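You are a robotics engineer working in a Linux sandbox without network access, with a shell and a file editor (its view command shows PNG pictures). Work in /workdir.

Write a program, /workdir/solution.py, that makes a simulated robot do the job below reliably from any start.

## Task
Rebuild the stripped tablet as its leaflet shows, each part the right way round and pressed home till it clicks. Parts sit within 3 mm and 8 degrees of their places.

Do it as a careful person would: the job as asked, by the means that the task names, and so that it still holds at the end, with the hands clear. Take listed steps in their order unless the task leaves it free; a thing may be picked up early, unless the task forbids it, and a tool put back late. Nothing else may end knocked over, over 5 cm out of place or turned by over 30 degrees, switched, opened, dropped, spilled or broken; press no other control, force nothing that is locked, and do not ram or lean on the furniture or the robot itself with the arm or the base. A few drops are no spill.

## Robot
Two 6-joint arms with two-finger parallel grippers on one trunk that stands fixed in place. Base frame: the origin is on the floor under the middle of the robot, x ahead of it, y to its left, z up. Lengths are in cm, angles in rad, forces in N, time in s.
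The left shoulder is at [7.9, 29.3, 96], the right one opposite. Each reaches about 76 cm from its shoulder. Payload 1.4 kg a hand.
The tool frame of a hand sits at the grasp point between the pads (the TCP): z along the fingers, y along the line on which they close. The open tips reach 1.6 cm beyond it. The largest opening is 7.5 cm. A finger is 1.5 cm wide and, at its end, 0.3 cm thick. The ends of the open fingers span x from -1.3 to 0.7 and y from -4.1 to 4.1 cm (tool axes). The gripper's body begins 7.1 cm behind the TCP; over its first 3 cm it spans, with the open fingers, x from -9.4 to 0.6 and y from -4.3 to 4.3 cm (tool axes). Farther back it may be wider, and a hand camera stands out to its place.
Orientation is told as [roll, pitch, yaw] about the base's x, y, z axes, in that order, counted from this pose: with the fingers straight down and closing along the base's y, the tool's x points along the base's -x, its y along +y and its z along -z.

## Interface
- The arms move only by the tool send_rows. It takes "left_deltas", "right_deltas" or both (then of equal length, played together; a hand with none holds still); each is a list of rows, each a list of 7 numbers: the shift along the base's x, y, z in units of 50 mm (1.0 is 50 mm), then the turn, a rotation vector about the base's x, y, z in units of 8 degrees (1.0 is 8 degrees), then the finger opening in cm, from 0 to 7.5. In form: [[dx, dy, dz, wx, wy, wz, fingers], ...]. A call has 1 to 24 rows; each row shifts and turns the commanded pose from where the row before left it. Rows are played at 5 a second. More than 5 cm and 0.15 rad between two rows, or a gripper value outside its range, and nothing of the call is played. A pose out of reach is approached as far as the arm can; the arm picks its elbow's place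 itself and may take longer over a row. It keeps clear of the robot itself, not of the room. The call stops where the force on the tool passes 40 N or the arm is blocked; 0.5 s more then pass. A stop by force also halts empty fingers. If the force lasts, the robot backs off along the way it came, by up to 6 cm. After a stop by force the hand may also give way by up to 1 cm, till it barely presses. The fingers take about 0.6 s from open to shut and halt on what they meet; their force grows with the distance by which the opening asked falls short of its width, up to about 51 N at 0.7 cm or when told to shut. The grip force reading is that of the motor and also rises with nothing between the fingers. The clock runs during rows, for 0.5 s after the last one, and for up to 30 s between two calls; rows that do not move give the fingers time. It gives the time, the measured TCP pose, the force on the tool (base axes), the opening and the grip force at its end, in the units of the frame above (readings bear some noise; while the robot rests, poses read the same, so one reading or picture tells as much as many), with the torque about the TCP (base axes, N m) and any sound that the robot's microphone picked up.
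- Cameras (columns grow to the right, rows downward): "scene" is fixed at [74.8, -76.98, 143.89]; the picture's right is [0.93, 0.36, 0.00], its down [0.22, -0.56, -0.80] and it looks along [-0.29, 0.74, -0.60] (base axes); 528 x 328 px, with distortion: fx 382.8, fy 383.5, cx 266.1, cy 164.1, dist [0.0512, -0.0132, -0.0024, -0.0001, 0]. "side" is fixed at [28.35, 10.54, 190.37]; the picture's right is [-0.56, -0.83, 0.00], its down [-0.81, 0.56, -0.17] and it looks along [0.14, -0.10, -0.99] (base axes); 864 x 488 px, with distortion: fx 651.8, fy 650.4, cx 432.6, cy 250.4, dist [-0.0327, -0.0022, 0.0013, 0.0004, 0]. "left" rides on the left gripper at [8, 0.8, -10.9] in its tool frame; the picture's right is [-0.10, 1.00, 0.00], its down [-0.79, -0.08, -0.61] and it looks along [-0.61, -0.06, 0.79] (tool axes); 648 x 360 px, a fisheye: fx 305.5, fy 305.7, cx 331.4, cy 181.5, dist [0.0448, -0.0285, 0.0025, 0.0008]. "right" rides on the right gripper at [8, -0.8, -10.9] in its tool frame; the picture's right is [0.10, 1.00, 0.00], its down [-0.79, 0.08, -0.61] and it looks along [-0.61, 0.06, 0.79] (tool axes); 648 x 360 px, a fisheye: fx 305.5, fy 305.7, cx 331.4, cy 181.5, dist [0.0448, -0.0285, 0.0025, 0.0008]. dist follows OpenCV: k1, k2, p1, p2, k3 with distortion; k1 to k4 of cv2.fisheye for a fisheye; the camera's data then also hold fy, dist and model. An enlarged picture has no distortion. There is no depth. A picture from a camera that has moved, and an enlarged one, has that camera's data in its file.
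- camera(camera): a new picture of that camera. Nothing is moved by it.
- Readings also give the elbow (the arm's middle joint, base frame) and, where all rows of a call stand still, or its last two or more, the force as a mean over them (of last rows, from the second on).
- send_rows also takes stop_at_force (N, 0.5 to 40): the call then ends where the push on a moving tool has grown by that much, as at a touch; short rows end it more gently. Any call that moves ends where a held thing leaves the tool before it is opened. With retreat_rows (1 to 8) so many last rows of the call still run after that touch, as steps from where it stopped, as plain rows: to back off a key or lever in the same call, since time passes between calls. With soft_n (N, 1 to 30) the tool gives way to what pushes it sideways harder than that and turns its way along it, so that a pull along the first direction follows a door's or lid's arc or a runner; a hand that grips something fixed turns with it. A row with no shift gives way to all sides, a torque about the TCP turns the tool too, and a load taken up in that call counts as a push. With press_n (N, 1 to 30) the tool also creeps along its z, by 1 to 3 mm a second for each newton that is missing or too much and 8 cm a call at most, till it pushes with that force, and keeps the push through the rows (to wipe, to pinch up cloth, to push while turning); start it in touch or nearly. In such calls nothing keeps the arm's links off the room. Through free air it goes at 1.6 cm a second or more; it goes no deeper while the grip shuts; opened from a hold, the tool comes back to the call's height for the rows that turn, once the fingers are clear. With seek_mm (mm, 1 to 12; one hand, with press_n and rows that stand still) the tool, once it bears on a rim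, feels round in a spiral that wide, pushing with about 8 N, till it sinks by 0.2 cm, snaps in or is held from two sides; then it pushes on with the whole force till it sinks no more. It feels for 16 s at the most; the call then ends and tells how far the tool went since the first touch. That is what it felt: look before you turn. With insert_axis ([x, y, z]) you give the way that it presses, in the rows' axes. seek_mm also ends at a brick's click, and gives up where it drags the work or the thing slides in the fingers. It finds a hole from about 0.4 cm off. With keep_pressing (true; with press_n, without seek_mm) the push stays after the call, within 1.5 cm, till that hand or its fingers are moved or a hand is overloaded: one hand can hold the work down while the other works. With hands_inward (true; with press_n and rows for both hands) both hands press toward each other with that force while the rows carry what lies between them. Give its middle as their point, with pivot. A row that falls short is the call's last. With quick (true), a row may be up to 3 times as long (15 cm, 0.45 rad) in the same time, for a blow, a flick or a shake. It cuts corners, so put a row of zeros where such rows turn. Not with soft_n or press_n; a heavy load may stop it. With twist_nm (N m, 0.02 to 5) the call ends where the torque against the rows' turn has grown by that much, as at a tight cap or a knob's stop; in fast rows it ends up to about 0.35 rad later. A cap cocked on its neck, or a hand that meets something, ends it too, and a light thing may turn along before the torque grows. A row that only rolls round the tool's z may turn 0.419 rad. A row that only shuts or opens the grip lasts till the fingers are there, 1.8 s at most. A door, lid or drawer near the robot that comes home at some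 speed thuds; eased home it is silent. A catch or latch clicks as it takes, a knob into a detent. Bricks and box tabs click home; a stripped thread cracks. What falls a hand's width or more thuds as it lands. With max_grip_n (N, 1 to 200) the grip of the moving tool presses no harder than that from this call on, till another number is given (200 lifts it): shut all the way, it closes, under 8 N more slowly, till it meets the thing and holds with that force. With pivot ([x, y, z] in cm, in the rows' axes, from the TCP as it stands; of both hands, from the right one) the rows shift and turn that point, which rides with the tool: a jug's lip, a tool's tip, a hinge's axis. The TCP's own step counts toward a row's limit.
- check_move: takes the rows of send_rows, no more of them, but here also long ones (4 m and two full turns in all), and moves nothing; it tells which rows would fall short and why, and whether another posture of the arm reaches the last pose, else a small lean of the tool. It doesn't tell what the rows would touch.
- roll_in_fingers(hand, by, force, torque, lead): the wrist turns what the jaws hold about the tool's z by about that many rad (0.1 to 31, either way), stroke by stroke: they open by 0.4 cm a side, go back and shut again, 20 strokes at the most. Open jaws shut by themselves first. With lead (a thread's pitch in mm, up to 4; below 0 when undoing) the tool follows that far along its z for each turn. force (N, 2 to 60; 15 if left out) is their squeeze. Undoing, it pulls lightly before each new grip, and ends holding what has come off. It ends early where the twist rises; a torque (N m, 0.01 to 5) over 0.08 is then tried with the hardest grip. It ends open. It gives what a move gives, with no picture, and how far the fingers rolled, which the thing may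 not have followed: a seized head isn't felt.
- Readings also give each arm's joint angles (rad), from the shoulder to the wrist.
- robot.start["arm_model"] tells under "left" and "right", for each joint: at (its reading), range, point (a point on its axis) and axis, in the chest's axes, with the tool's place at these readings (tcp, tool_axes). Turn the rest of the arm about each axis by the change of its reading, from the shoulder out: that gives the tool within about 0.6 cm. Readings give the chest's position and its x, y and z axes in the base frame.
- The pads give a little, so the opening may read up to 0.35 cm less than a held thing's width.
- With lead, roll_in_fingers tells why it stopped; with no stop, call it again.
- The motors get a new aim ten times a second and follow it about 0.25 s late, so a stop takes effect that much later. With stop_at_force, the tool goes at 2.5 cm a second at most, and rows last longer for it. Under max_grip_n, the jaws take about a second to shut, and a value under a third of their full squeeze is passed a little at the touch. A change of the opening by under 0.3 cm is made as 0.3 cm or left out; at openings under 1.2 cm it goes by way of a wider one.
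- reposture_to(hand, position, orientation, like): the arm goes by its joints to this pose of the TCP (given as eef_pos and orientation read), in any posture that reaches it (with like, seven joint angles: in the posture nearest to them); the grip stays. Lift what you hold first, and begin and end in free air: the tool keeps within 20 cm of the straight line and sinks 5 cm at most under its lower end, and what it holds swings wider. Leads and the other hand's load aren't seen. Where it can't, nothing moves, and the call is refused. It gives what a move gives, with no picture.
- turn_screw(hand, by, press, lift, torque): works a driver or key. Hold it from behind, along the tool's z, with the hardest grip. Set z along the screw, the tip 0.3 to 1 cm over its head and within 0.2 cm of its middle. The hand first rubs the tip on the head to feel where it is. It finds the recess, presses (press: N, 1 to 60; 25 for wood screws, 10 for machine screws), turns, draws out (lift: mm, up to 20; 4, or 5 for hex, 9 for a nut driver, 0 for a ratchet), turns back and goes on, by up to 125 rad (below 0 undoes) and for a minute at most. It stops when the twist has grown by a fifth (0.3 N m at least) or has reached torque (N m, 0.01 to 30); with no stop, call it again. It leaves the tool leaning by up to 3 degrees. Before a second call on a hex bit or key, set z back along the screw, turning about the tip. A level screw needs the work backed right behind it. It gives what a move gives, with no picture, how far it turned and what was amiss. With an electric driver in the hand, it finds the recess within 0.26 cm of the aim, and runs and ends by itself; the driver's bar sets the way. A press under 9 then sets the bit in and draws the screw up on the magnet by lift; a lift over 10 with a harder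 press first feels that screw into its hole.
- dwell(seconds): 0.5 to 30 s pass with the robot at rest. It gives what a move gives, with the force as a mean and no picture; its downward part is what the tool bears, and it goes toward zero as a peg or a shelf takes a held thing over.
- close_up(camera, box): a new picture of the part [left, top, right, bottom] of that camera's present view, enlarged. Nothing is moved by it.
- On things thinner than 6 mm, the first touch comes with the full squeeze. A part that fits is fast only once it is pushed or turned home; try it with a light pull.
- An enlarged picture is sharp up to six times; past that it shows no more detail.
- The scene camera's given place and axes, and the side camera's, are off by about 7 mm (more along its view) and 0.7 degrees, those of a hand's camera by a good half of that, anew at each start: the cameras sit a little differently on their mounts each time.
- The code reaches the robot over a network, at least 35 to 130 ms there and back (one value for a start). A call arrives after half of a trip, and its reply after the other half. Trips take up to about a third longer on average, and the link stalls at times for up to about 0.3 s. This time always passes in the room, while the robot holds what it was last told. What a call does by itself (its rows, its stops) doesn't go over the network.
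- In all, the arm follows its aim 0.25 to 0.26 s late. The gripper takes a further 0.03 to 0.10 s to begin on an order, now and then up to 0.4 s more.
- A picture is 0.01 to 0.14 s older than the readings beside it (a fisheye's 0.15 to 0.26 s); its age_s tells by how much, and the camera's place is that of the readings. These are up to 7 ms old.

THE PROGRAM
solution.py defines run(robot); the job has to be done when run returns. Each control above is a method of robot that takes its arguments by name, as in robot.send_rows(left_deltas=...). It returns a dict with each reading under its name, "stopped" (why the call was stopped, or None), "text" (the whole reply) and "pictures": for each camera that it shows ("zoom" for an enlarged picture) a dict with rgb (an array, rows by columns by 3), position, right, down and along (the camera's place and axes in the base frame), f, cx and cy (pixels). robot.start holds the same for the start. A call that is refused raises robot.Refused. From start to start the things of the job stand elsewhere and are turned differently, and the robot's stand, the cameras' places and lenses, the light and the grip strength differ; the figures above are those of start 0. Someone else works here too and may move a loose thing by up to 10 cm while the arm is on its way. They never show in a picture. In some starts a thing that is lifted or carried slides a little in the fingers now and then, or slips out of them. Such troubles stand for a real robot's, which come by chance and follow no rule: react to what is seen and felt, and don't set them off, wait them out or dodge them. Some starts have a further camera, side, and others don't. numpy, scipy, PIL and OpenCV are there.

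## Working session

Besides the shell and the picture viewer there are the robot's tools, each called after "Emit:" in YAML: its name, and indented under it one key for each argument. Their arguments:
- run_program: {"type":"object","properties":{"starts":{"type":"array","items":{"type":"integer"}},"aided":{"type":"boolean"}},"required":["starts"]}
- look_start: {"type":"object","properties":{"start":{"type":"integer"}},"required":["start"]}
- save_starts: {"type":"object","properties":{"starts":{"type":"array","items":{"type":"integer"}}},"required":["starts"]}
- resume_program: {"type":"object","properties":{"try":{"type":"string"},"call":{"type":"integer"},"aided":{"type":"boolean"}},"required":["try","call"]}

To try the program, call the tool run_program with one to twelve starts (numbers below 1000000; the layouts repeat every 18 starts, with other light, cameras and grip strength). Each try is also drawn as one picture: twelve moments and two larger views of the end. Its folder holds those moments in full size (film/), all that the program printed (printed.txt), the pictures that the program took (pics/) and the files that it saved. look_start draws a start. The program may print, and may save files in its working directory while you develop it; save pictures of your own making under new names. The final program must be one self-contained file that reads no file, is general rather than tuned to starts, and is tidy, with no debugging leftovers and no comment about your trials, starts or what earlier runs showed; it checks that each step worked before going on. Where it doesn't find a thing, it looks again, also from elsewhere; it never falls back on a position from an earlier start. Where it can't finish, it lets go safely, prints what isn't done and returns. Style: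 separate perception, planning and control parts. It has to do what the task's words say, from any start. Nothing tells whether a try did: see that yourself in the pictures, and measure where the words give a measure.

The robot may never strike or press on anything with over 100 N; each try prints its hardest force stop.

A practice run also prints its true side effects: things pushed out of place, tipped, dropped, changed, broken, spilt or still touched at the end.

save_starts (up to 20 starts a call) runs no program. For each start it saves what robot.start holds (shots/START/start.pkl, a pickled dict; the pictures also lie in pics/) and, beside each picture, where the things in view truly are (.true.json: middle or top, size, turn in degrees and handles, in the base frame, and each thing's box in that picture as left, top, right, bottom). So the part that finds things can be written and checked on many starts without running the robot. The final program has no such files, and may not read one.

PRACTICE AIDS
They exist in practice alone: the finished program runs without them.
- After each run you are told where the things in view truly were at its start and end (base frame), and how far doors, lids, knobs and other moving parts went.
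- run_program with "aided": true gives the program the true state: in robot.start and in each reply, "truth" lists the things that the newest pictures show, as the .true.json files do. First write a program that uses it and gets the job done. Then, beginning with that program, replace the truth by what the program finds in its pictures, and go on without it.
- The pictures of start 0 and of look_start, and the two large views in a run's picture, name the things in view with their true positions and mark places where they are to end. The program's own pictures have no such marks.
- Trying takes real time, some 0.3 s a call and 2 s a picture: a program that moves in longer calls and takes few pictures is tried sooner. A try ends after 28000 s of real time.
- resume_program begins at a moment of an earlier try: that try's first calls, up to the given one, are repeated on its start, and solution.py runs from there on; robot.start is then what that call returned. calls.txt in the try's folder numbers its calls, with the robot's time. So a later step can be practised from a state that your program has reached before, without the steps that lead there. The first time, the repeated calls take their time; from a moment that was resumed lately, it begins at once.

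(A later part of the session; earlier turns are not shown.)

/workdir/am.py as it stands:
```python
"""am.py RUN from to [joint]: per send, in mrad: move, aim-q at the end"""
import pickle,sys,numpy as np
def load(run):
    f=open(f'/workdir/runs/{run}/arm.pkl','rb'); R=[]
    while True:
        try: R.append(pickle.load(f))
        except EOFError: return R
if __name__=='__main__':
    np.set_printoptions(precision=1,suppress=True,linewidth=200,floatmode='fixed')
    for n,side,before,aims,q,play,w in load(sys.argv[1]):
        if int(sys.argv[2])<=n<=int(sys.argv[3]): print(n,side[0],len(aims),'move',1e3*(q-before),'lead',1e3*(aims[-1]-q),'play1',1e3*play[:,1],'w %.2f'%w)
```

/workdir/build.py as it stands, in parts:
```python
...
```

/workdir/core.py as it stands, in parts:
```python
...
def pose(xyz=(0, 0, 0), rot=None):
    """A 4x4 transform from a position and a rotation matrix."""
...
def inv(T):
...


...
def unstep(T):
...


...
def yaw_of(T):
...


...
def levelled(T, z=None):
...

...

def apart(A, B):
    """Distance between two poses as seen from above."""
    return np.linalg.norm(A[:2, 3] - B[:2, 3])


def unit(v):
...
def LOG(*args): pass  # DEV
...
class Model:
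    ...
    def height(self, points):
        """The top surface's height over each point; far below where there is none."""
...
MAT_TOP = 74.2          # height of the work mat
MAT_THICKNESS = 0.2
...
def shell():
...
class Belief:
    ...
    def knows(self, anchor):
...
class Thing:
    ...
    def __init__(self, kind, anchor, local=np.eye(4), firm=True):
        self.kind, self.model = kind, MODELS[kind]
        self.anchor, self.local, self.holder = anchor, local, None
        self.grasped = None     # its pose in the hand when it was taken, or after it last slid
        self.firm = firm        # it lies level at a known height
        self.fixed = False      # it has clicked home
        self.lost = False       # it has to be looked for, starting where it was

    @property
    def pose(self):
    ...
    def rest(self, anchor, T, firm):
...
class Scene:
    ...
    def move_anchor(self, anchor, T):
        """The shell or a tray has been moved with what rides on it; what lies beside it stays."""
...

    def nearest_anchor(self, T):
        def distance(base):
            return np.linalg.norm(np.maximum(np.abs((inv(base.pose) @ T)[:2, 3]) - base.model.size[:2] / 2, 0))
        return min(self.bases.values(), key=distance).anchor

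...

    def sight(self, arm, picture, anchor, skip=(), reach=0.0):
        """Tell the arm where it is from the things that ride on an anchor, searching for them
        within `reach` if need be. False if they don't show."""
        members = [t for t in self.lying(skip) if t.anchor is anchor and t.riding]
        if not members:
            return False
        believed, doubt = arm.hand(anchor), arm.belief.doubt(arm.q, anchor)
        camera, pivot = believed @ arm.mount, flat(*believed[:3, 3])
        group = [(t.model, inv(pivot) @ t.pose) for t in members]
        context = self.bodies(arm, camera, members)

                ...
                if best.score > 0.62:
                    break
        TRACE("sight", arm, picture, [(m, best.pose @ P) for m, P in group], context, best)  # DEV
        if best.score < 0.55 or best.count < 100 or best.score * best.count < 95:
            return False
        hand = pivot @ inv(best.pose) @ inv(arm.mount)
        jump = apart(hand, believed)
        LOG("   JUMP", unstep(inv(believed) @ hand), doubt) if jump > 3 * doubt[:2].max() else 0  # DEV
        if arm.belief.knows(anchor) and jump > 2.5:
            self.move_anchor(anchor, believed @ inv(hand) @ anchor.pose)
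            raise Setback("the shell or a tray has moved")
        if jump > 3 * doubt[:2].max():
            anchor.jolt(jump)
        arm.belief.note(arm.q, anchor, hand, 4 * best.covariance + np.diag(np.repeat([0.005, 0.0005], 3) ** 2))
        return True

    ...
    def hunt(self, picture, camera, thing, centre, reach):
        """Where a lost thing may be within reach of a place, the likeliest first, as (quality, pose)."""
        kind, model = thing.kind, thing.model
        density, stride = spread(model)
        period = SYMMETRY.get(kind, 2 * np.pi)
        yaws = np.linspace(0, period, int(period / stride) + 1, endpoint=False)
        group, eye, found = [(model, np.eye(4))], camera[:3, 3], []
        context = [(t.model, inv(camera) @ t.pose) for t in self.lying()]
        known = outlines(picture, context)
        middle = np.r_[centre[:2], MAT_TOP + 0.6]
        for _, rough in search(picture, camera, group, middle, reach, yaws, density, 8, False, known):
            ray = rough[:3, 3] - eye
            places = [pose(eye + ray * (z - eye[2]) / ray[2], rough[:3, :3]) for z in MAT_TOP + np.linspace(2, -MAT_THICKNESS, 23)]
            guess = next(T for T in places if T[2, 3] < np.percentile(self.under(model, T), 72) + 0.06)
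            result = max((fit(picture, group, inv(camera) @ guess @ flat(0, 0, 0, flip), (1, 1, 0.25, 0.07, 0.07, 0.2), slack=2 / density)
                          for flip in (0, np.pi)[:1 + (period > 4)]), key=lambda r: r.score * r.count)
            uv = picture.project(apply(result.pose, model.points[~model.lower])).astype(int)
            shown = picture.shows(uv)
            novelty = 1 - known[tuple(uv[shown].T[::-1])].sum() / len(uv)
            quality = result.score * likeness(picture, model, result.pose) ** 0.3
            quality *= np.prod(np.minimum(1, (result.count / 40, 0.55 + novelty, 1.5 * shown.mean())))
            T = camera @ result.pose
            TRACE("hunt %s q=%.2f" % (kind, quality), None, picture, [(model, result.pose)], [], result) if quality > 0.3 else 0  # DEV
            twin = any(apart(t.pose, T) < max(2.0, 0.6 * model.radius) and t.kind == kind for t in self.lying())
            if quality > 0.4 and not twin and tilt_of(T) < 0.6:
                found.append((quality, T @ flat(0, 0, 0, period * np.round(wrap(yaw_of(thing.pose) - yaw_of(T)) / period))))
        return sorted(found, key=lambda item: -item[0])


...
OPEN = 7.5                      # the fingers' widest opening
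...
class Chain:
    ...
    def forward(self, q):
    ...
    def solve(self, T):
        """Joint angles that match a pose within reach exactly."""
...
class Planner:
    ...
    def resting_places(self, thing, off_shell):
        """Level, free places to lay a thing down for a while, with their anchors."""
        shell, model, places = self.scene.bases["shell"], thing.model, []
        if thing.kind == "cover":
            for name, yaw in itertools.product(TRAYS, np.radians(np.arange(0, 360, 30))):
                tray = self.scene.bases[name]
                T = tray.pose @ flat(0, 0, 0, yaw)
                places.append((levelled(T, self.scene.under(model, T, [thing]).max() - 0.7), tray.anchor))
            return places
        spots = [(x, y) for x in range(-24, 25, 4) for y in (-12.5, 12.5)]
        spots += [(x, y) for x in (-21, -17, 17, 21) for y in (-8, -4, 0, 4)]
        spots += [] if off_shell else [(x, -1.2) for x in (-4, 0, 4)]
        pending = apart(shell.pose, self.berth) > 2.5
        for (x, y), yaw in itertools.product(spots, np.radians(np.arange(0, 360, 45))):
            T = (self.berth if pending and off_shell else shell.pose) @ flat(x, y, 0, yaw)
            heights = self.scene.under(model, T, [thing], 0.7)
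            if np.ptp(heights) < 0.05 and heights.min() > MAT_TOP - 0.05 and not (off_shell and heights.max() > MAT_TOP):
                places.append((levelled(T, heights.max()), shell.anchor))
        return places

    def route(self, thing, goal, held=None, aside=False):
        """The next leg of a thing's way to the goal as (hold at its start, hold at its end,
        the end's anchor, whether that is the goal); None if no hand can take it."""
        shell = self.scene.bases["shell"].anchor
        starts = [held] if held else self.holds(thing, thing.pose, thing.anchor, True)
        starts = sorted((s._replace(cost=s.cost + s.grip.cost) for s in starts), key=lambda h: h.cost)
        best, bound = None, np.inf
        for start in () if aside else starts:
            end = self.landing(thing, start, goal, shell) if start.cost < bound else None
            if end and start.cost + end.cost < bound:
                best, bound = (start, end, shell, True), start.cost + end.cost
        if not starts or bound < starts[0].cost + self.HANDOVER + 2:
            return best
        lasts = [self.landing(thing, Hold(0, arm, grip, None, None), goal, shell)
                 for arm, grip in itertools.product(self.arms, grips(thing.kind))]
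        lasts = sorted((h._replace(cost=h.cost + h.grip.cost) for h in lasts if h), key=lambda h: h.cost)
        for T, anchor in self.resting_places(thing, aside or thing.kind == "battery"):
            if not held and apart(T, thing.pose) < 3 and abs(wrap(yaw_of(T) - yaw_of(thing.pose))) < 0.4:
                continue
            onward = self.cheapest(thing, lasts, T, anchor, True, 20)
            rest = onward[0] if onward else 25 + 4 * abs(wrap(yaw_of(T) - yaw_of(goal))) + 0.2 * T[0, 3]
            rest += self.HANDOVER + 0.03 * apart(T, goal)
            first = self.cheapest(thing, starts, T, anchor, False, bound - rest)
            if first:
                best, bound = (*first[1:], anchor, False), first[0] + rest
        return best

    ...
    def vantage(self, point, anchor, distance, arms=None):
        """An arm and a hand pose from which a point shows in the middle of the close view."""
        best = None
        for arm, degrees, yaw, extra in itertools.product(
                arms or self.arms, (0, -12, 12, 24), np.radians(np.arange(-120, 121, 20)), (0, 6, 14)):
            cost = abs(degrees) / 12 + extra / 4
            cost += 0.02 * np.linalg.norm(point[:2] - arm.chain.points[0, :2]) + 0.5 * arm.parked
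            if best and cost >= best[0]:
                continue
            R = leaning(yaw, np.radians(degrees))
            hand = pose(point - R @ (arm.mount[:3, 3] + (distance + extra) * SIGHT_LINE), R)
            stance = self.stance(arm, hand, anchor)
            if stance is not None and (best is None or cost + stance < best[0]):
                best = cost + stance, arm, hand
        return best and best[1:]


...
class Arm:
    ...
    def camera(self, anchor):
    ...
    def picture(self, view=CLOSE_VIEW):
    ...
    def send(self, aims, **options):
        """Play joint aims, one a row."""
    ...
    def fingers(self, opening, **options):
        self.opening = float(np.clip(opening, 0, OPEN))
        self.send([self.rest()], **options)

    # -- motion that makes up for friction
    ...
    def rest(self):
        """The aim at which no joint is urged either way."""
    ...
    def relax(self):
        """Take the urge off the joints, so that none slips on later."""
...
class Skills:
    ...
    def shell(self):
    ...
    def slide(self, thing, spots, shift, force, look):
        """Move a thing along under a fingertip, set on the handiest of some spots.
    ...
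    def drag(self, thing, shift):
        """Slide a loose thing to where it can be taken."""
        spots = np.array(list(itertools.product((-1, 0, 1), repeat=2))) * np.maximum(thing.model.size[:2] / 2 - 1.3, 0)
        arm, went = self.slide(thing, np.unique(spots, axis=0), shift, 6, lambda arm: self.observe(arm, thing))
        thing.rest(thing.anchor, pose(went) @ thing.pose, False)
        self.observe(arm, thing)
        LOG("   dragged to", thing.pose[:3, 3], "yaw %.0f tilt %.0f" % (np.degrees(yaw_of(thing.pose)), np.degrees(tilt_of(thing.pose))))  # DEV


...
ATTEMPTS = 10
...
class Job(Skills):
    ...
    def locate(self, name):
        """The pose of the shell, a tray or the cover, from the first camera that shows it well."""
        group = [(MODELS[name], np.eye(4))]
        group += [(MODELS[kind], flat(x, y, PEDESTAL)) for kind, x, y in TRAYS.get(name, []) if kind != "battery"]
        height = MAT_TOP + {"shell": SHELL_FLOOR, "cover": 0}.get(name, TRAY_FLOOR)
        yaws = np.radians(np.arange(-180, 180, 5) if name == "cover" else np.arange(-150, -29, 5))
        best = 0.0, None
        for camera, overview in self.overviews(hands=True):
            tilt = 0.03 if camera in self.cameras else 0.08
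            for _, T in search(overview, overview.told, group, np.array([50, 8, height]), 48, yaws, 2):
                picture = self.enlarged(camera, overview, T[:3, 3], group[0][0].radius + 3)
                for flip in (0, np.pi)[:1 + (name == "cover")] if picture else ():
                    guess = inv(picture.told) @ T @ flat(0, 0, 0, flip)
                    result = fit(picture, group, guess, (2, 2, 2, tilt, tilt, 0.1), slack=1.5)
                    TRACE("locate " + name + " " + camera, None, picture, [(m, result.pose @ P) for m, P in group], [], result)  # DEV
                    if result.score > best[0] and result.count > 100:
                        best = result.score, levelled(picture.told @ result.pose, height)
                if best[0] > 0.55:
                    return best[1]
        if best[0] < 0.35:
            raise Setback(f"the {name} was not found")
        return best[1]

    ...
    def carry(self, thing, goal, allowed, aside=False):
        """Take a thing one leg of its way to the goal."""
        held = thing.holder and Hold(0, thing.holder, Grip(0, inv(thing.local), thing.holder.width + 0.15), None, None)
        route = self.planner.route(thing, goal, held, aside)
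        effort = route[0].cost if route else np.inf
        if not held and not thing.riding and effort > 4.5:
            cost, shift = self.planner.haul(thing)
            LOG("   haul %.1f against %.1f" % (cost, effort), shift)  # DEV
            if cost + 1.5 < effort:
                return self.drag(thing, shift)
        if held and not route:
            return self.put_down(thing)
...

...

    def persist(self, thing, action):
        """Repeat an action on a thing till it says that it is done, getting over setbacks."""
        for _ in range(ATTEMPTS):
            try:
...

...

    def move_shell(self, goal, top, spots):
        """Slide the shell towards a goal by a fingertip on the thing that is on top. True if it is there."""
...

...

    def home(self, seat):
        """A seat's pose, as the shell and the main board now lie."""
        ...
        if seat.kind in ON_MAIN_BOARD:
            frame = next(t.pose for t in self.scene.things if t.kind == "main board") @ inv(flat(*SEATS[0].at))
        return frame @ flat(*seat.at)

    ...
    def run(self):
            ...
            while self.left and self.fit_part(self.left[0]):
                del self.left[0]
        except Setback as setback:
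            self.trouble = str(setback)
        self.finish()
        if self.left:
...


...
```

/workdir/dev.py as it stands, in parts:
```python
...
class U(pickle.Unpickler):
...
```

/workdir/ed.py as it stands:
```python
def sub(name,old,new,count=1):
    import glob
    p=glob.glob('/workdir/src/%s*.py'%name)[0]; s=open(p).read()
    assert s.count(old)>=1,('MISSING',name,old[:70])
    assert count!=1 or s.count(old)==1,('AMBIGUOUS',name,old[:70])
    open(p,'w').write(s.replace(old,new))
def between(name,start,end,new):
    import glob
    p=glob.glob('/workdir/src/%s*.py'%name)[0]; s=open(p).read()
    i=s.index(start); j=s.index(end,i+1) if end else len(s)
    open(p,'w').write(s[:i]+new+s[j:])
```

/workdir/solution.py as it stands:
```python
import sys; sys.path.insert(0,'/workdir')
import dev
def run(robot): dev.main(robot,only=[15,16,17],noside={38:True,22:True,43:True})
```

```bash
cd /workdir && python lg.py 024_start38 | cut -c1-200 | head -120
```

```text
30 mount left [-0.267 -0.395 0.629]
41 mount right [-0.135 0.12 0.207]
44 found battery 0.85 [42.83 -16.412 74.282] yaw -90 tilt 0
44 CHECKPOINT 44 surveyed pics 24 real 56s cpu 18s
44 == clear battery [42.83 -16.412 74.282]
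44 route right cost 0.0 + 0.2 pitch 10 at [-0. -0.4 0.24] w 5.6 open 6.1 7.5 [17. -13. -0.35 0. 0. 1.571] tilt 0.00
   servo x3 e 0.6
59 SETBACK the fingers missed the battery
59 route right cost 0.0 + 0.2 pitch 10 at [-0. -0.4 0.24] w 5.6 open 6.1 7.5 [17. -13. -0.35 0. 0. 1.571] tilt 0.00
   servo x3 e 0.8
74 SETBACK the fingers missed the battery
74 route right cost 0.0 + 0.2 pitch 10 at [-0. -0.4 0.24] w 5.6 open 6.1 7.5 [17. -13. -0.35 0. 0. 1.571] tilt 0.00
   servo x4 e 0.7
89 closed w 5.55 tips at [0.003 -0.49 -0.017]
   servo x1 e 1.1
100 landed [-0.246 -0.205 0.081 -0.001 0.011 -0.001] gap 0.04 drop 0.04
104 lies [-0.199 -0.156 -0.177 0.059 -0. 0.001]
104 == clear battery [56.964 -1.732 74.55]
282 slide shell right spot [4. -2. 0.] shift [-9. 0.005 0.] pitch 20
   servo x2 e 0.5
294 went [-8.672 -0.428 -0.278] hand turned [-0.006 -0.002 -0.019] lag [0.024 0.028 0.06 0.125 0.013 -0.011]
298 shell at [0.433 -8.672 0. 0. 0. 0.] error [-3.467 0.571 0.276 -0.008 -0.061 0.287]
298 CHECKPOINT 298 == fit battery pics 95 real 404s cpu 101s
298 route right cost 2.2 + 1.8 pitch 28 at [-0. -1.759 0.24] w 5.6 open 6.1 7.5 final tilt 0.00
302 SETBACK the battery has moved
302 haul 2.6 against 4.5 [6.894 -5.785 0.]
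302 slide battery right spot [-1.5 2.9 0.64] shift [6.894 -5.785 0.] pitch 0
   servo x1 e 0.8
311 went [7.27 -5.204 -0.183] hand turned [0.008 -0.018 0.001] lag [-0.028 0.049 -0.014 -0.04 0.046 -0.033]
315 dragged to [50.992 -24.318 74.29] yaw 6 tilt 0
315 haul 1.0 against 6.1 [3. 0. 0.]
315 slide battery right spot [-1.5 0. 0.64] shift [3. 0. 0.] pitch 0
   servo x2 e 0.6
327 went [3.091 0.604 -0.09] hand turned [0.01 -0.007 0.012] lag [-0.018 0.045 -0.019 -0.081 0.011 -0.015]
331 dragged to [53.434 -23.847 74.323] yaw 4 tilt 1
331 haul 1.0 against 22.8 [3. 0. 0.]
331 slide battery right spot [-1.5 -2.9 0.64] shift [3. 0. 0.] pitch 0
   servo x2 e 0.9
343 went [3.209 0.646 -0.109] hand turned [0.009 -0.014 0.016] lag [-0.016 0.048 -0.021 -0.076 0.004 -0.013]
347 dragged to [56.206 -23.348 74.179] yaw 3 tilt 1
347 haul 1.0 against 6.6 [-1.5 -2.598 0.]
347 slide battery right spot [-1.5 2.9 0.64] shift [-1.5 -2.598 0.] pitch 10
351 JUMP [0.164 0.468 -0.336 -0.018 -0.013 -0.001] [0.157 0.157 0.148 0.006 0.006 0.007]
   servo x4 e 1.0
363 went [-1.758 -2.964 -0.2] hand turned [-0.012 0.003 -0.003] lag [-0.02 -0.001 0.028 0.027 0.015 -0.022]
367 dragged to [54.419 -25.406 74.529] yaw 3 tilt 0
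367 haul 1.0 against 22.8 [2.819 1.026 0.]
367 slide battery right spot [-1.5 -2.9 0.64] shift [2.819 1.026 0.] pitch 0
   servo x2 e 0.7
379 went [2.377 0.997 -0.168] hand turned [0.006 0.017 -0.003] lag [0.01 0.049 -0.026 -0.093 -0.011 -0.001]
383 dragged to [56.181 -24.834 74.601] yaw 2 tilt 0
383 route right cost 2.8 + 0.8 pitch 28 at [-0. -3.359 0.24] w 5.6 open 6.1 7.5 final tilt 0.00
   servo x8 e 0.9
427 SETBACK the fingers missed the battery
427 haul 1.0 against 22.8 [2.298 -1.928 0.]
427 slide battery right spot [-1.5 2.9 0.64] shift [2.298 -1.928 0.] pitch 10
   servo x2 e 0.6
439 went [1.917 -0.999 -0.046] hand turned [0.022 0.007 0.009] lag [-0.03 0.052 -0.007 -0.045 0.044 -0.027]
440 went [1.956 -1.086 -0.037] hand turned [0.022 0.007 0.009] lag [-0.036 0.048 -0.001 -0.046 0.066 -0.028]
441 went [2.489 -2.082 -0.045] hand turned [0.014 -0.001 -0.005] lag [-0.025 0.044 0.004 -0.041 0.079 -0.023]
445 dragged to [58.057 -26.421 74.473] yaw -1 tilt 1
445 haul 1.0 against 7.5 [-2.298 1.928 0.]
445 slide battery right spot [1.5 -2.9 0.64] shift [-2.298 1.928 0.] pitch 10
   servo x2 e 1.1
457 went [-3.048 1.794 -0.062] hand turned [-0. 0.025 -0.006] lag [0.025 0.004 0.036 0.027 -0.013 0.015]
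461 dragged to [55.245 -25.049 74.376] yaw -2 tilt 1
461 haul 1.0 against 22.8 [3. 0. 0.]
461 slide battery right spot [-1.5 0. 0.64] shift [3. 0. 0.] pitch 10
   servo x1 e 1.0
471 went [3.092 0.728 0.041] hand turned [0.01 -0.012 0.007] lag [-0.017 0.049 -0.012 -0.059 0.006 -0.018]
475 dragged to [58.101 -23.931 74.421] yaw -1 tilt 1
```

View /workdir/runs/024_start38/film.png

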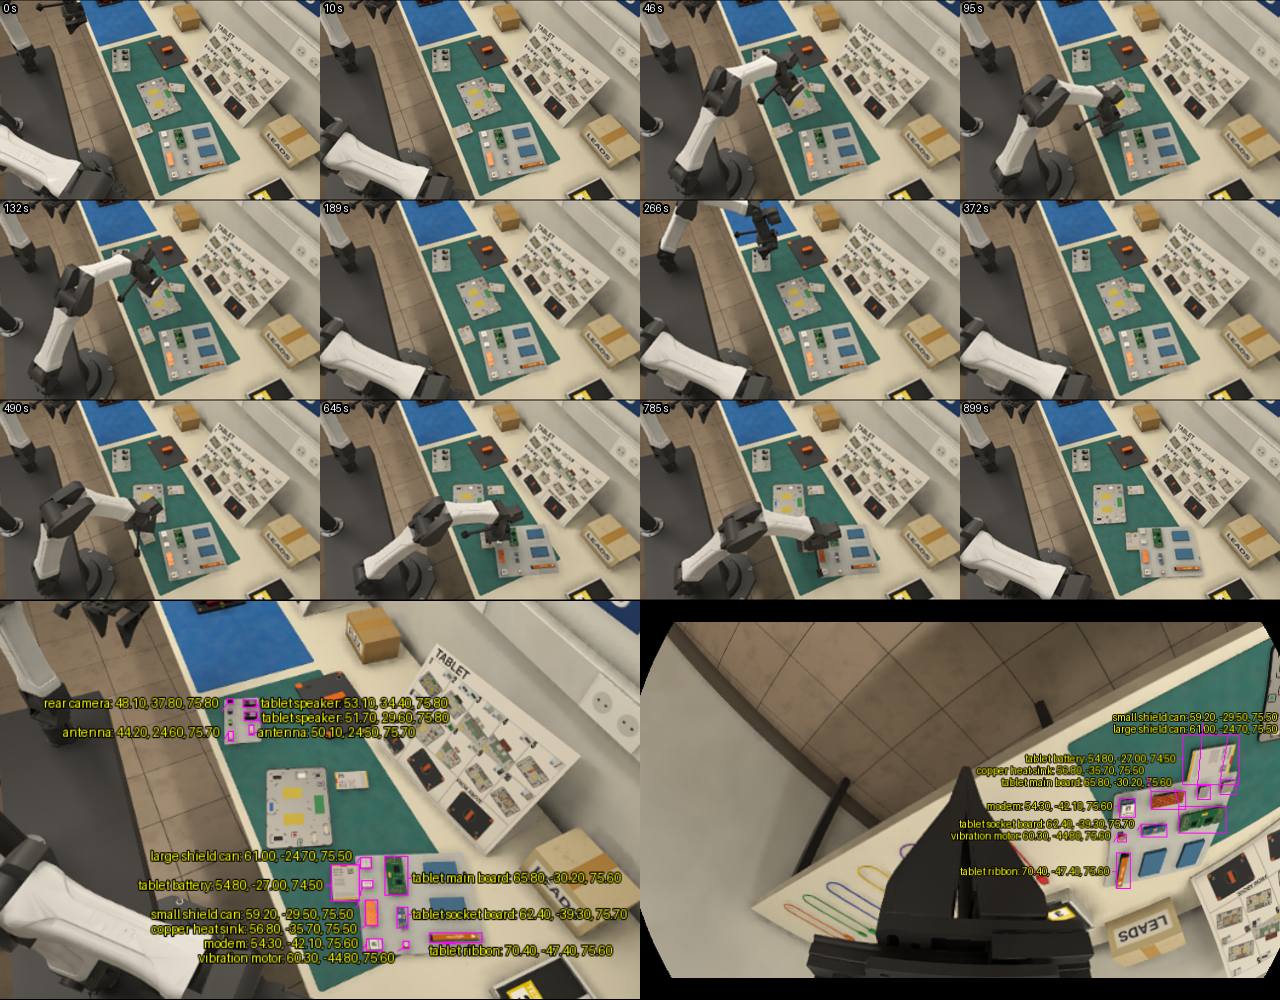

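```bash
cd /workdir && cat show.py | head -60; python lg.py 024_start38 0 104 -v | cut -c1-150 | head -70
```

```text
from vt import *
import sys
def loadtr(run,n):
    fh=open(f'{run}/tr/{n:04d}.pkl','rb'); d=pickle.load(fh); fits=[]
    while True:
        try: fits.append(pickle.load(fh))
        except EOFError: break
    T=d['told']; p=Picture(dict(rgb=cv2.imdecode(d['jpg'],1),f=d['f'][0],fy=d['f'][1],cx=d['c'][0],cy=d['c'][1],model=d['lens'],dist=d['dist'],position=T[:3,3],right=T[:3,0],down=T[:3,1],along=T[:3,2]))
    if d['mount'] is not None: hide_hand(p,d['mount'],d['width'])
    return p,d,fits
B=lambda g:[(MODELS[k],T) for k,T in g]
def draw(run,n,crop=None,up=1,plain=False):
    p,d,fits=loadtr(run,n); im=cv2.resize(p.rgb.astype(np.uint8),None,fx=up,fy=up,interpolation=cv2.INTER_CUBIC)
    for tag,g,c,s in ([] if plain else fits):
        e=find_edges(p,B(g),B(c),1,4) if g else None
        if e is None: continue
        uv=p.project(e.points); hit=((abs(e.places-(uv*e.normals).sum(1)[:,None])<1.5)&(e.strength>0)).any(1)
        for (u,v),h in zip(((uv+.5)*up-.5).round().astype(int),hit): im[v:v+2-h,u:u+2-h]=((0,255,0) if tag=='sight' else (0,255,255)) if h else (255,0,255)
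    if crop: im=im[crop[1]*up:crop[3]*up,crop[0]*up:crop[2]*up].copy()
    cv2.putText(im,f'#{n}',(3,14),0,.5,(255,255,0)); return im
if __name__=='__main__':
    run='runs/'+sys.argv[1]; mode=sys.argv[2]
    crop,up,cols,w={'f':(None,1,3,500),'F':(None,1,3,None),'c':((214,310,454,550),2,4,None),'m':((164,260,504,600),1,5,None)}[mode[0]]
    ims=[draw(run,int(n),crop,up,mode.endswith('p')) for n in sys.argv[3:]]
    mont(ims,min(cols,len(ims)),'v/a.png',w)
     #1 locate shell scene 0.84 794
     #2 locate large tray scene 0.90 589
     #3 locate small tray scene 0.91 527
     #4 locate cover scene 0.97 554
     #4 locate cover scene 0.90 521
30 mount left [-0.267 -0.395 0.629]
     #8 sight 0.93 3037
41 mount right [-0.135 0.12 0.207]
     #9 sight 0.87 2583
     #10 sight 0.87 605
44 found battery 0.85 [42.83 -16.412 74.282] yaw -90 tilt 0
44 CHECKPOINT 44 surveyed pics 24 real 56s cpu 18s
44 == clear battery [42.83 -16.412 74.282]
44 route right cost 0.0 + 0.2 pitch 10 at [-0. -0.4 0.24] w 5.6 open 6.1 7.5 [17. -13. -0.35 0. 0. 1.571] tilt 0.00
     #11 sight 0.91 294
     #11 measure battery 0.99 592
     #12 sight 0.95 94
     #12 measure battery 0.99 594
49 servo [0.03 0.101 0.003 -0.008 0.011] z 0.26 |e| 0.7
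     #13 sight 0.91 41
     #13 measure battery 0.98 590
52 servo [-0.068 0.091 0.004 -0.003 0.01] z 0.22 |e| 0.4
     #14 sight 0.60 15
     #14 measure battery 0.99 593
55 servo [0.076 0.135 0.006 -0.01 0.01] z -0.05 |e| 0.6
59 SETBACK the fingers missed the battery
59 route right cost 0.0 + 0.2 pitch 10 at [-0. -0.4 0.24] w 5.6 open 6.1 7.5 [17. -13. -0.35 0. 0. 1.571] tilt 0.00
     #15 sight 0.91 269
     #15 measure battery 0.98 591
     #16 sight 0.94 64
     #16 measure battery 0.99 594
64 servo [0.485 0.251 0.01 -0.024 0.006] z 0.01 |e| 2.9
     #17 sight 0.94 80
     #17 measure battery 0.98 591
66 servo [0.014 0.114 0.003 -0.006 0.003] z -0.00 |e| 0.6
     #18 sight 0.80 20
     #18 measure battery 0.98 584
70 servo [0.129 0.154 0.007 -0.01 0.002] z -0.10 |e| 0.8
74 SETBACK the fingers missed the battery
74 route right cost 0.0 + 0.2 pitch 10 at [-0. -0.4 0.24] w 5.6 open 6.1 7.5 [17. -13. -0.35 0. 0. 1.571] tilt 0.00
     #19 sight 0.88 212
     #19 measure battery 0.98 589
     #20 sight 0.91 61
     #20 measure battery 0.98 594
79 servo [0.292 0.18 0.01 -0.023 0.002] z -0.09 |e| 2.0
     #21 sight 0.95 72
     #21 measure battery 0.98 591
81 servo [-0.048 0.089 0.005 -0.008 0.] z -0.17 |e| 0.6
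     #22 sight 0.94 45
     #22 measure battery 0.98 593
84 servo [-0.146 0.07 0.005 -0.003 -0.001] z 0.29 |e| 0.5
     #23 sight 0.83 19
     #23 measure battery 0.98 589
87 servo [0.101 0.141 0.009 -0.015 -0.001] z -0.18 |e| 0.7
     #24 sight 0.86 12
     #24 measure battery 0.98 518
89 closed w 5.55 tips at [0.003 -0.49 -0.017]
     #25 sight 0.77 36
     #25 measure battery 0.95 503
     #26 sight 0.56 5
     #26 measure battery 0.96 510
97 servo [0.21 -0.307 0.005 -0.014 0.001] z -0.08 |e| 1.1
     #27 sight 0.67 4
     #27 measure battery 0.97 517
100 landed [-0.246 -0.205 0.081 -0.001 0.011 -0.001] gap 0.04 drop 0.04
     #28 sight 0.62 8
     #28 measure battery 0.94 537
104 lies [-0.199 -0.156 -0.177 0.059 -0. 0.001]
104 == clear battery [56.964 -1.732 74.55]
```

```bash
cd /workdir && python am.py 024_start38 53 60 | cut -c1-220; python lg.py 024_start38 104 140 -v | cut -c1-150 | head -30; grep -c hunt runs/024_start38/log.txt; grep hunt runs/024_start38/log.txt | head -12; python show.py 024_start38 f 14 28 29 30 31 32
```

```text
53 r 3 move [ 0.0  6.8 -0.0  1.1 -1.1 -1.0] lead [-0.1 25.1  2.4 -3.4  1.6  1.7] play1 [26.1 35.4] w 7.50
54 r 1 move [ 0.0 -0.3 -0.4 -0.2  0.4  0.9] lead [-0.1 -4.5  2.8 -2.1  0.1 -0.1] play1 [25.8 35.4] w 7.50
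56 r 1 move [ 0.0 -0.2  0.0 -0.4 -0.6  0.6] lead [-0.1 -4.7  2.4 -1.9  1.1  0.2] play1 [25.8 35.4] w 6.22
57 r 1 move [ 0.0  0.0 -0.1 -0.0 -0.0  0.1] lead [-0.1 -4.9  2.5 -2.2  0.5  0.7] play1 [25.8 35.4] w 7.50
58 r 7 move [  0.0 -34.1   0.2  -2.9  -0.6   0.3] lead [ -0.1 -40.5   2.2   0.7   1.1   0.5] play1 [25.8 35.4] w 7.50
59 r 1 move [ 0.0 -0.3  1.6 -0.6  0.1 -0.2] lead [-0.1 -5.4  0.8 -1.7  0.4  1.0] play1 [25.8 37.2] w 7.50
     #28 sight 0.62 8
     #28 measure battery 0.94 537
104 lies [-0.199 -0.156 -0.177 0.059 -0. 0.001]
104 == clear battery [56.964 -1.732 74.55]
     #29 sight 0.91 1810
     #30 sight 0.88 1504
     #31 sight 0.92 1840
     #32 sight 0.87 1166
     #33 sight 0.90 1584
     #34 sight 0.89 994
     #35 sight 0.84 837
46
  17    6.7         #5 hunt battery q=0.80 0.86 113
  17    6.7         #5 hunt battery q=0.82 0.87 115
  18    6.7         #6 hunt battery q=0.75 0.89 88
  18    6.7         #6 hunt battery q=0.75 0.89 88
  19    6.7         #7 hunt battery q=0.76 0.87 91
  19    6.7         #7 hunt battery q=0.76 0.87 92
  44   56.1         #10 hunt battery q=0.85 0.89 247
  44   56.1         #10 hunt battery q=0.85 0.88 245
 110  132.1         #29 hunt battery q=0.78 0.92 162
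 110  132.1         #29 hunt battery q=0.77 0.90 161
 113  136.4         #30 hunt battery q=0.74 0.88 151
 113  136.4         #30 hunt battery q=0.52 0.67 120
```

View /workdir/v/a.png

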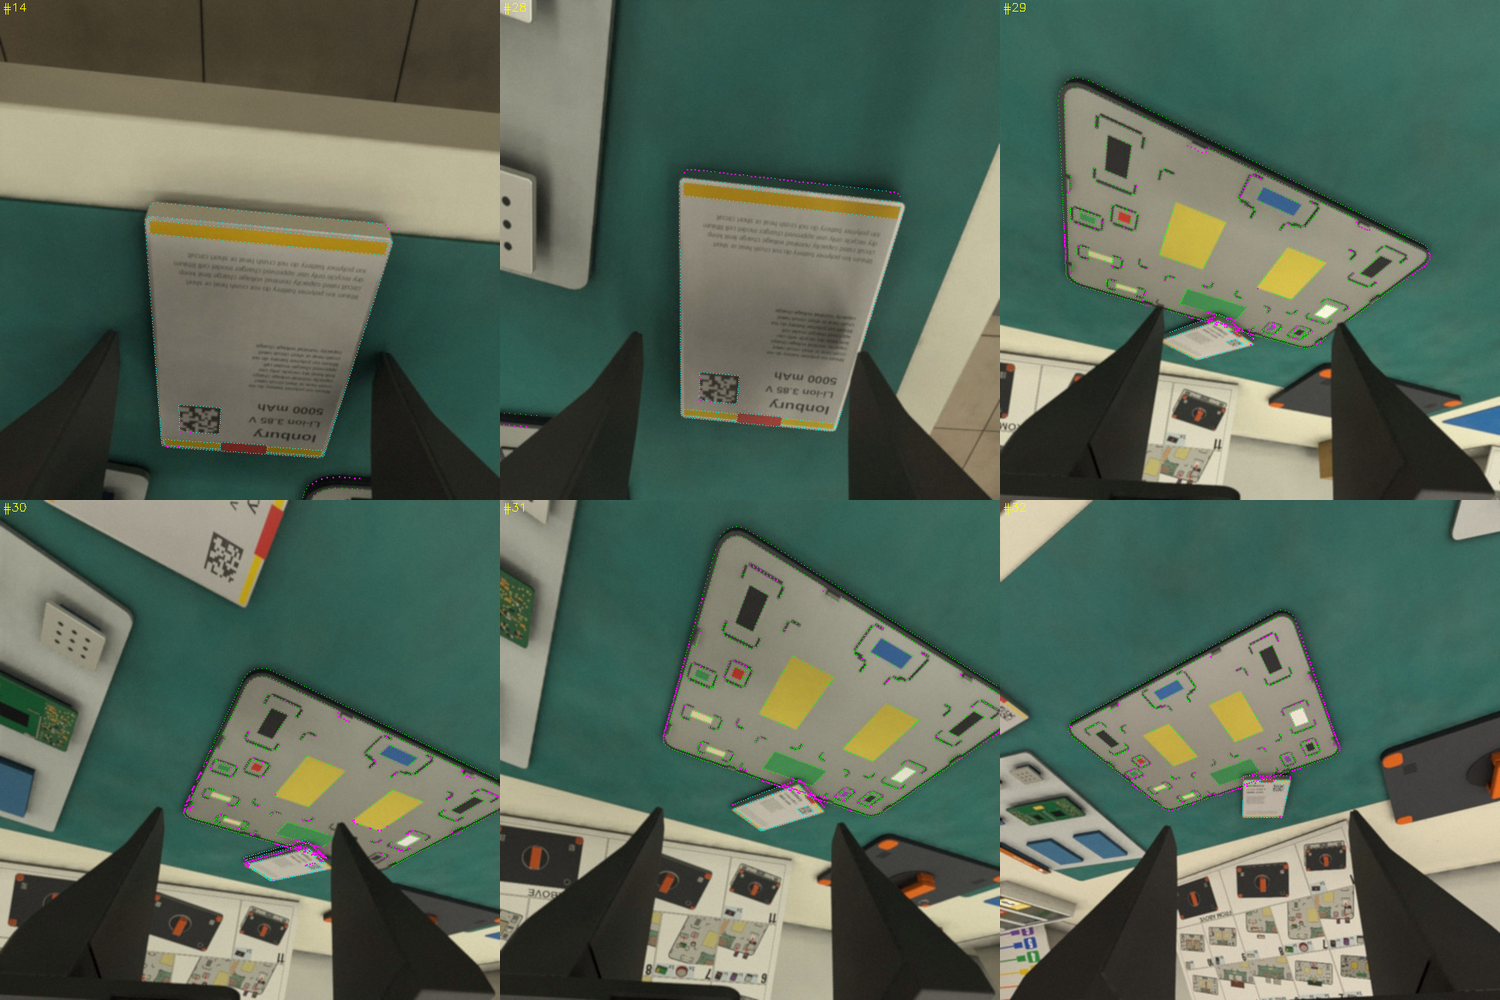

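```bash
cd /workdir && sed -n '55,58p;71,73p;87,89p' runs/024_start38/calls.txt | cut -c1-260; cat > t27.py <<'E'
import dev,pickle
from dev import *
class S: pass
SPY[0]=S()
J,n,_=U(open('runs/024_start38/ck/44.pkl','rb')).load()
for p in ((68,0),(66,0),(72,-12),(75,-33),(80,0)):
    v=J.planner.vantage(np.array([*p,74.7]),J.shell,23); print(p,v and (v[0].side,v[1][:3,3]))
E
python t27.py
```

```text
55 68.1 s close_up
56 69.1 s send_rows
57 70.4 s send_rows
58 72.4 s send_rows
71 85.5 s send_rows
72 86.8 s send_rows
73 88.8 s send_rows
87 101.5 s close_up
88 103.7 s send_rows
89 103.8 s close_up
(68, 0) None
(66, 0) None
(72, -12) None
(75, -33) None
(80, 0) None
```

```bash
cd /workdir && cat > e13.py <<'E'
from ed import *
sub('35','''(0, -12, 12, 24), np.radians(np.arange(-120, 121, 20)), (0, 6, 14)):''','''(0, -12, 12, 24, 33), np.radians(np.arange(-120, 121, 20)), (0, 6, 12, 18, 26, 36)):''')
sub('40','''        self.opening = float(np.clip(opening, 0, OPEN))
        self.send([self.rest()], **options)
''','''        """Open or shut the fingers, in a row of their own so that it lasts till they are there."""
        if np.abs(self.rest() - self.aim).max() > 0.003:
            self.relax()
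        self.opening = float(np.clip(opening, 0, OPEN))
        self.send([self.aim], **options)
''')
E
python e13.py && python build.py && cat >> t27.py <<'E'
for p in ((62,0),(68,0),(72,-12),(75,-33),(80,0),(70,50)):
    v=J.planner.vantage(np.array([*p,74.7]),J.shell,23); c=v[1]@v[0].mount; r=np.array([*p,74.7])-c[:3,3]
    print(p,v[0].side,'dist %.0f angle %.0f'%(np.linalg.norm(r),np.degrees(np.arccos(-unit(r)[2]))))
E
python t27.py | tail -6; grep -n "self.aim\b" src/*.py | cut -c1-170
```

```text
(62, 0) right dist 23 angle 57
(68, 0) right dist 29 angle 57
(72, -12) right dist 29 angle 57
(75, -33) right dist 35 angle 57
(80, 0) right dist 49 angle 57
(70, 50) left dist 29 angle 57
src/40_arm.py:22:        self.command, self.aim, self.opening = self.tool, self.q, OPEN
src/40_arm.py:82:        self.aim = aims[-1]
src/40_arm.py:110:        self.command, self.aim = T, self.chain.solve(T)
src/40_arm.py:119:        if np.abs(self.rest() - self.aim).max() > 0.003:
src/40_arm.py:122:        self.send([self.aim], **options)
src/40_arm.py:151:        lag = np.clip((self.aim - self.q) * direction, 0.2 * PLAY, 2.5 * PLAY)
src/40_arm.py:192:            start += way * max(0, way @ (self.aim - start))
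src/40_arm.py:206:        self.send([self.aim + (aim - self.aim) * min(1, k / count) for k in range(1, count + 2)])
```

```bash
cd /workdir && cat > e14.py <<'E'
from ed import *
sub('35','''            cost = abs(degrees) / 12 + extra / 4
''','''            cost = (degrees / 14) ** 2 + extra / 5
''')
sub('40','''        self.command, self.aim = T, self.chain.solve(T)
''','''        self.aim = self.chain.solve(T)
        self.command = self.chain.forward(self.aim)
''')
sub('25','''    def sight(self, arm, picture, anchor, skip=(), reach=0.0):
        """Tell the arm where it is from the things that ride on an anchor, searching for them
        within `reach` if need be. False if they don't show."""''','''    def sight(self, arm, picture, anchor, skip=(), reach=0.0, limit=2.5):
        """Tell the arm where it is from the things that ride on an anchor, searching for them
        within `reach` if need be. False if they don't show; a setback if they have moved by over `limit`."""''')
sub('25','''        if arm.belief.knows(anchor) and jump > 2.5:''','''        if arm.belief.knows(anchor) and jump + 8 * abs(yaw_of(hand @ inv(believed))) > limit:''')
sub('25','''        self.lost = False       # it has to be looked for, starting where it was
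''','''        self.lost = False       # it has to be looked for, starting where it was
        self.drags = 0
''')
sub('50','''        thing.rest(thing.anchor, pose(went) @ thing.pose, False)
''','''        thing.rest(thing.anchor, pose(went) @ thing.pose, False)
        thing.drags += 1
''')
sub('60','''            if cost + 1.5 < effort:''','''            if cost + 1.5 + 3 * thing.drags < effort:''')
sub('60','''                        best = result.score, levelled(picture.told @ result.pose, height)
''','''                        best = result.score, levelled(at_height(picture.told @ result.pose, picture.told, height))
''')
sub('00','''def apart(A, B):''','''def at_height(T, camera, z):
    """A pose moved along a camera's line of sight to a height."""
    eye, ray = camera[:3, 3], T[:3, 3] - camera[:3, 3]
    return pose(eye + ray * (z - eye[2]) / ray[2], T[:3, :3])


def apart(A, B):''')
sub('25','''            ray = rough[:3, 3] - eye
            places = [pose(eye + ray * (z - eye[2]) / ray[2], rough[:3, :3]) for z in MAT_TOP + np.linspace(2, -MAT_THICKNESS, 23)]
''','''            places = [at_height(rough, camera, z) for z in MAT_TOP + np.linspace(2, -MAT_THICKNESS, 23)]
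''')
sub('25','''        group, eye, found = [(model, np.eye(4))], camera[:3, 3], []''','''        group, found = [(model, np.eye(4))], []''')
sub('35','''                places.append((levelled(T, heights.max()), shell.anchor))''','''                places.append((levelled(T, heights.max()), self.scene.nearest_anchor(T)))''')
between('60','    def move_shell(','    def home(','''    def move_shell(self, goal, top, spot):
        """Slide the shell to a goal by a fingertip on a spot of the thing that is on top."""
        def look(arm, limit=2.5):
            self.scene.sight(arm, arm.picture(), self.shell, reach=10.0, limit=limit)

        def step_on():
            shift = (goal[:3, 3] - self.shell.pose[:3, 3]) * (1, 1, 0)
            LOG("   shell at", unstep(inv(self.scene.mat) @ self.shell.pose))  # DEV
            if np.linalg.norm(shift) < 2:
                return True
            arm, went = self.slide(top, [spot], shift, 10, look)
            self.scene.move_anchor(self.shell, pose(went) @ self.shell.pose)
            look(arm, 0.0)

        self.persist(top, step_on, 5)

''')
sub('60','''    def persist(self, thing, action):''','''    def persist(self, thing, action, attempts=ATTEMPTS):''')
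sub('60','''        for _ in range(ATTEMPTS):''','''        for _ in range(attempts):''')
sub('60','''            shell = self.scene.bases["shell"]
            self.persist(shell, lambda: self.move_shell(self.planner.berth, shell, [(0, -3), (-4, -2), (4, -2)]))
''','''            self.move_shell(self.planner.berth, self.scene.bases["shell"], (0, -3))
''')
sub('60','''                del self.left[0]
''','''                del self.left[0]
            if not self.left and apart(self.shell.pose, self.scene.mat) > 3:
                self.move_shell(self.scene.mat, self.scene.first("cover"), (0, 0))
''')
sub('60','''next(t.pose for t in self.scene.things if t.kind == "main board")''','''self.scene.first("main board").pose''')
sub('25','''    def nearest_anchor(self, T):''','''    def first(self, kind):
        return next(thing for thing in self.things if thing.kind == kind)

    def nearest_anchor(self, T):''')
E
python e14.py && python build.py dev "only=[15,16,17],noside={38:True,22:True,43:True}"
```

```text
(no output)
```

Emit:
run_program:
  starts: [38,24]
  aided: true

```text
start 38: the program ran to its end; ended at 613 s after 448 calls; force stops 0; side effects: none; picture: runs/025_start38/film.png
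truly, at the start (base frame, cm): tablet main board middle [58.3, -27.3, 75.6], turned -102.0 degrees; tablet socket board middle [56.3, -36.9, 75.7], turned -102.0 degrees; large shield can middle [52.7, -22.6, 75.5], turned -102.0 degrees; small shield can middle [51.6, -27.7, 75.5], turned -102.0 degrees; copper heat sink middle [50.3, -34.3, 75.5], turned -102.0 degrees; tablet ribbon middle [65.5, -43.6, 75.6], turned -102.0 degrees; rear camera middle [48.1, 37.8, 75.8], turned -107.0 degrees; selfie camera middle [46.9, 33.8, 75.7], turned -107.0 degrees; modem middle [48.9, -41.0, 75.6], turned -102.0 degrees; headphone socket middle [45.7, 29.6, 75.7], turned -107.0 degrees; vibration motor middle [55.2, -42.7, 75.6], turned -102.0 degrees; antenna middle [44.2, 24.6, 75.7], turned -107.0 degrees; antenna middle [50.1, 24.5, 75.7], turned -107.0 degrees; tablet speaker middle [53.1, 34.4, 75.8], turned -107.0 degrees; tablet speaker middle [51.7, 29.6, 75.8], turned -107.0 degrees; tablet battery middle [44.4, -16.7, 74.5], turned -90.0 degrees
truly, at the end (base frame, cm): tablet main board middle [58.3, -27.3, 75.6], turned -102.0 degrees; tablet socket board middle [56.3, -36.9, 75.7], turned -102.0 degrees; large shield can middle [52.7, -22.6, 75.5], turned -102.0 degrees; small shield can middle [51.6, -27.7, 75.5], turned -102.0 degrees; copper heat sink middle [50.3, -34.3, 75.5], turned -102.0 degrees; tablet ribbon middle [65.5, -43.6, 75.6], turned -102.0 degrees; rear camera middle [48.1, 37.8, 75.8], turned -107.0 degrees; selfie camera middle [46.9, 33.8, 75.7], turned -107.0 degrees; modem middle [48.9, -41.0, 75.6], turned -102.0 degrees; headphone socket middle [45.7, 29.6, 75.7], turned -107.0 degrees; vibration motor middle [55.2, -42.7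, 75.6], turned -102.0 degrees; antenna middle [44.2, 24.6, 75.7], turned -107.0 degrees; antenna middle [50.1, 24.5, 75.7], turned -107.0 degrees; tablet speaker middle [53.1, 34.4, 75.8], turned -107.0 degrees; tablet speaker middle [51.7, 29.6, 75.8], turned -107.0 degrees; tablet battery middle [57.7, -6.4, 74.9], turned -87.0 degrees
Done: every part has clicked home.
calls 448 pics 128 clock 612 real 526 cpu 54

start 24: the program ran to its end; ended at 469 s after 366 calls; force stops 0; side effects: none; picture: runs/025_start24/film.png
truly, at the start (base frame, cm): tablet main board middle [43.2, -22.1, 75.6], turned -94.0 degrees; tablet socket board middle [42.6, -31.8, 75.7], turned -94.0 degrees; large shield can middle [37.0, -18.2, 75.5], turned -94.0 degrees; small shield can middle [36.6, -23.3, 75.5], turned -94.0 degrees; copper heat sink middle [36.2, -30.0, 75.5], turned -94.0 degrees; tablet ribbon middle [52.5, -37.2, 75.6], turned -94.0 degrees; rear camera middle [33.5, 35.3, 75.8], turned -86.0 degrees; selfie camera middle [33.8, 31.1, 75.7], turned -86.0 degrees; modem middle [35.7, -36.9, 75.6], turned -94.0 degrees; headphone socket middle [34.1, 26.7, 75.7], turned -86.0 degrees; vibration motor middle [42.1, -37.7, 75.6], turned -94.0 degrees; antenna middle [34.5, 21.6, 75.7], turned -86.0 degrees; antenna middle [40.1, 23.5, 75.7], turned -86.0 degrees; tablet speaker middle [39.4, 33.9, 75.8], turned -86.0 degrees; tablet speaker middle [39.7, 28.9, 75.8], turned -86.0 degrees; tablet battery middle [45.5, 9.2, 75.1], turned -43.0 degrees
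truly, at the end (base frame, cm): tablet main board middle [43.2, -22.1, 75.6], turned -94.0 degrees; tablet socket board middle [42.6, -31.8, 75.7], turned -94.0 degrees; large shield can middle [37.0, -18.2, 75.5], turned -94.0 degrees; small shield can middle [36.6, -23.3, 75.5], turned -94.0 degrees; copper heat sink middle [36.2, -30.0, 75.5], turned -94.0 degrees; tablet ribbon middle [52.5, -37.2, 75.6], turned -94.0 degrees; rear camera middle [33.5, 35.3, 75.8], turned -86.0 degrees; selfie camera middle [33.8, 31.1, 75.7], turned -86.0 degrees; modem middle [35.7, -36.9, 75.6], turned -94.0 degrees; headphone socket middle [34.1, 26.7, 75.7], turned -86.0 degrees; vibration motor middle [42.1, -37.7, 75.6], turned -94.0 degrees; antenna middle [34.5, 21.6, 75.7], turned -86.0 degrees; antenna middle [40.1, 23.5, 75.7], turned -86.0 degrees; tablet speaker middle [39.4, 33.9, 75.8], turned -86.0 degrees; tablet speaker middle [39.7, 28.9, 75.8], turned -86.0 degrees; tablet battery middle [46.3, 7.2, 74.9], turned -90.0 degrees
Done: every part has clicked home.
calls 366 pics 115 clock 469 real 432 cpu 63
```

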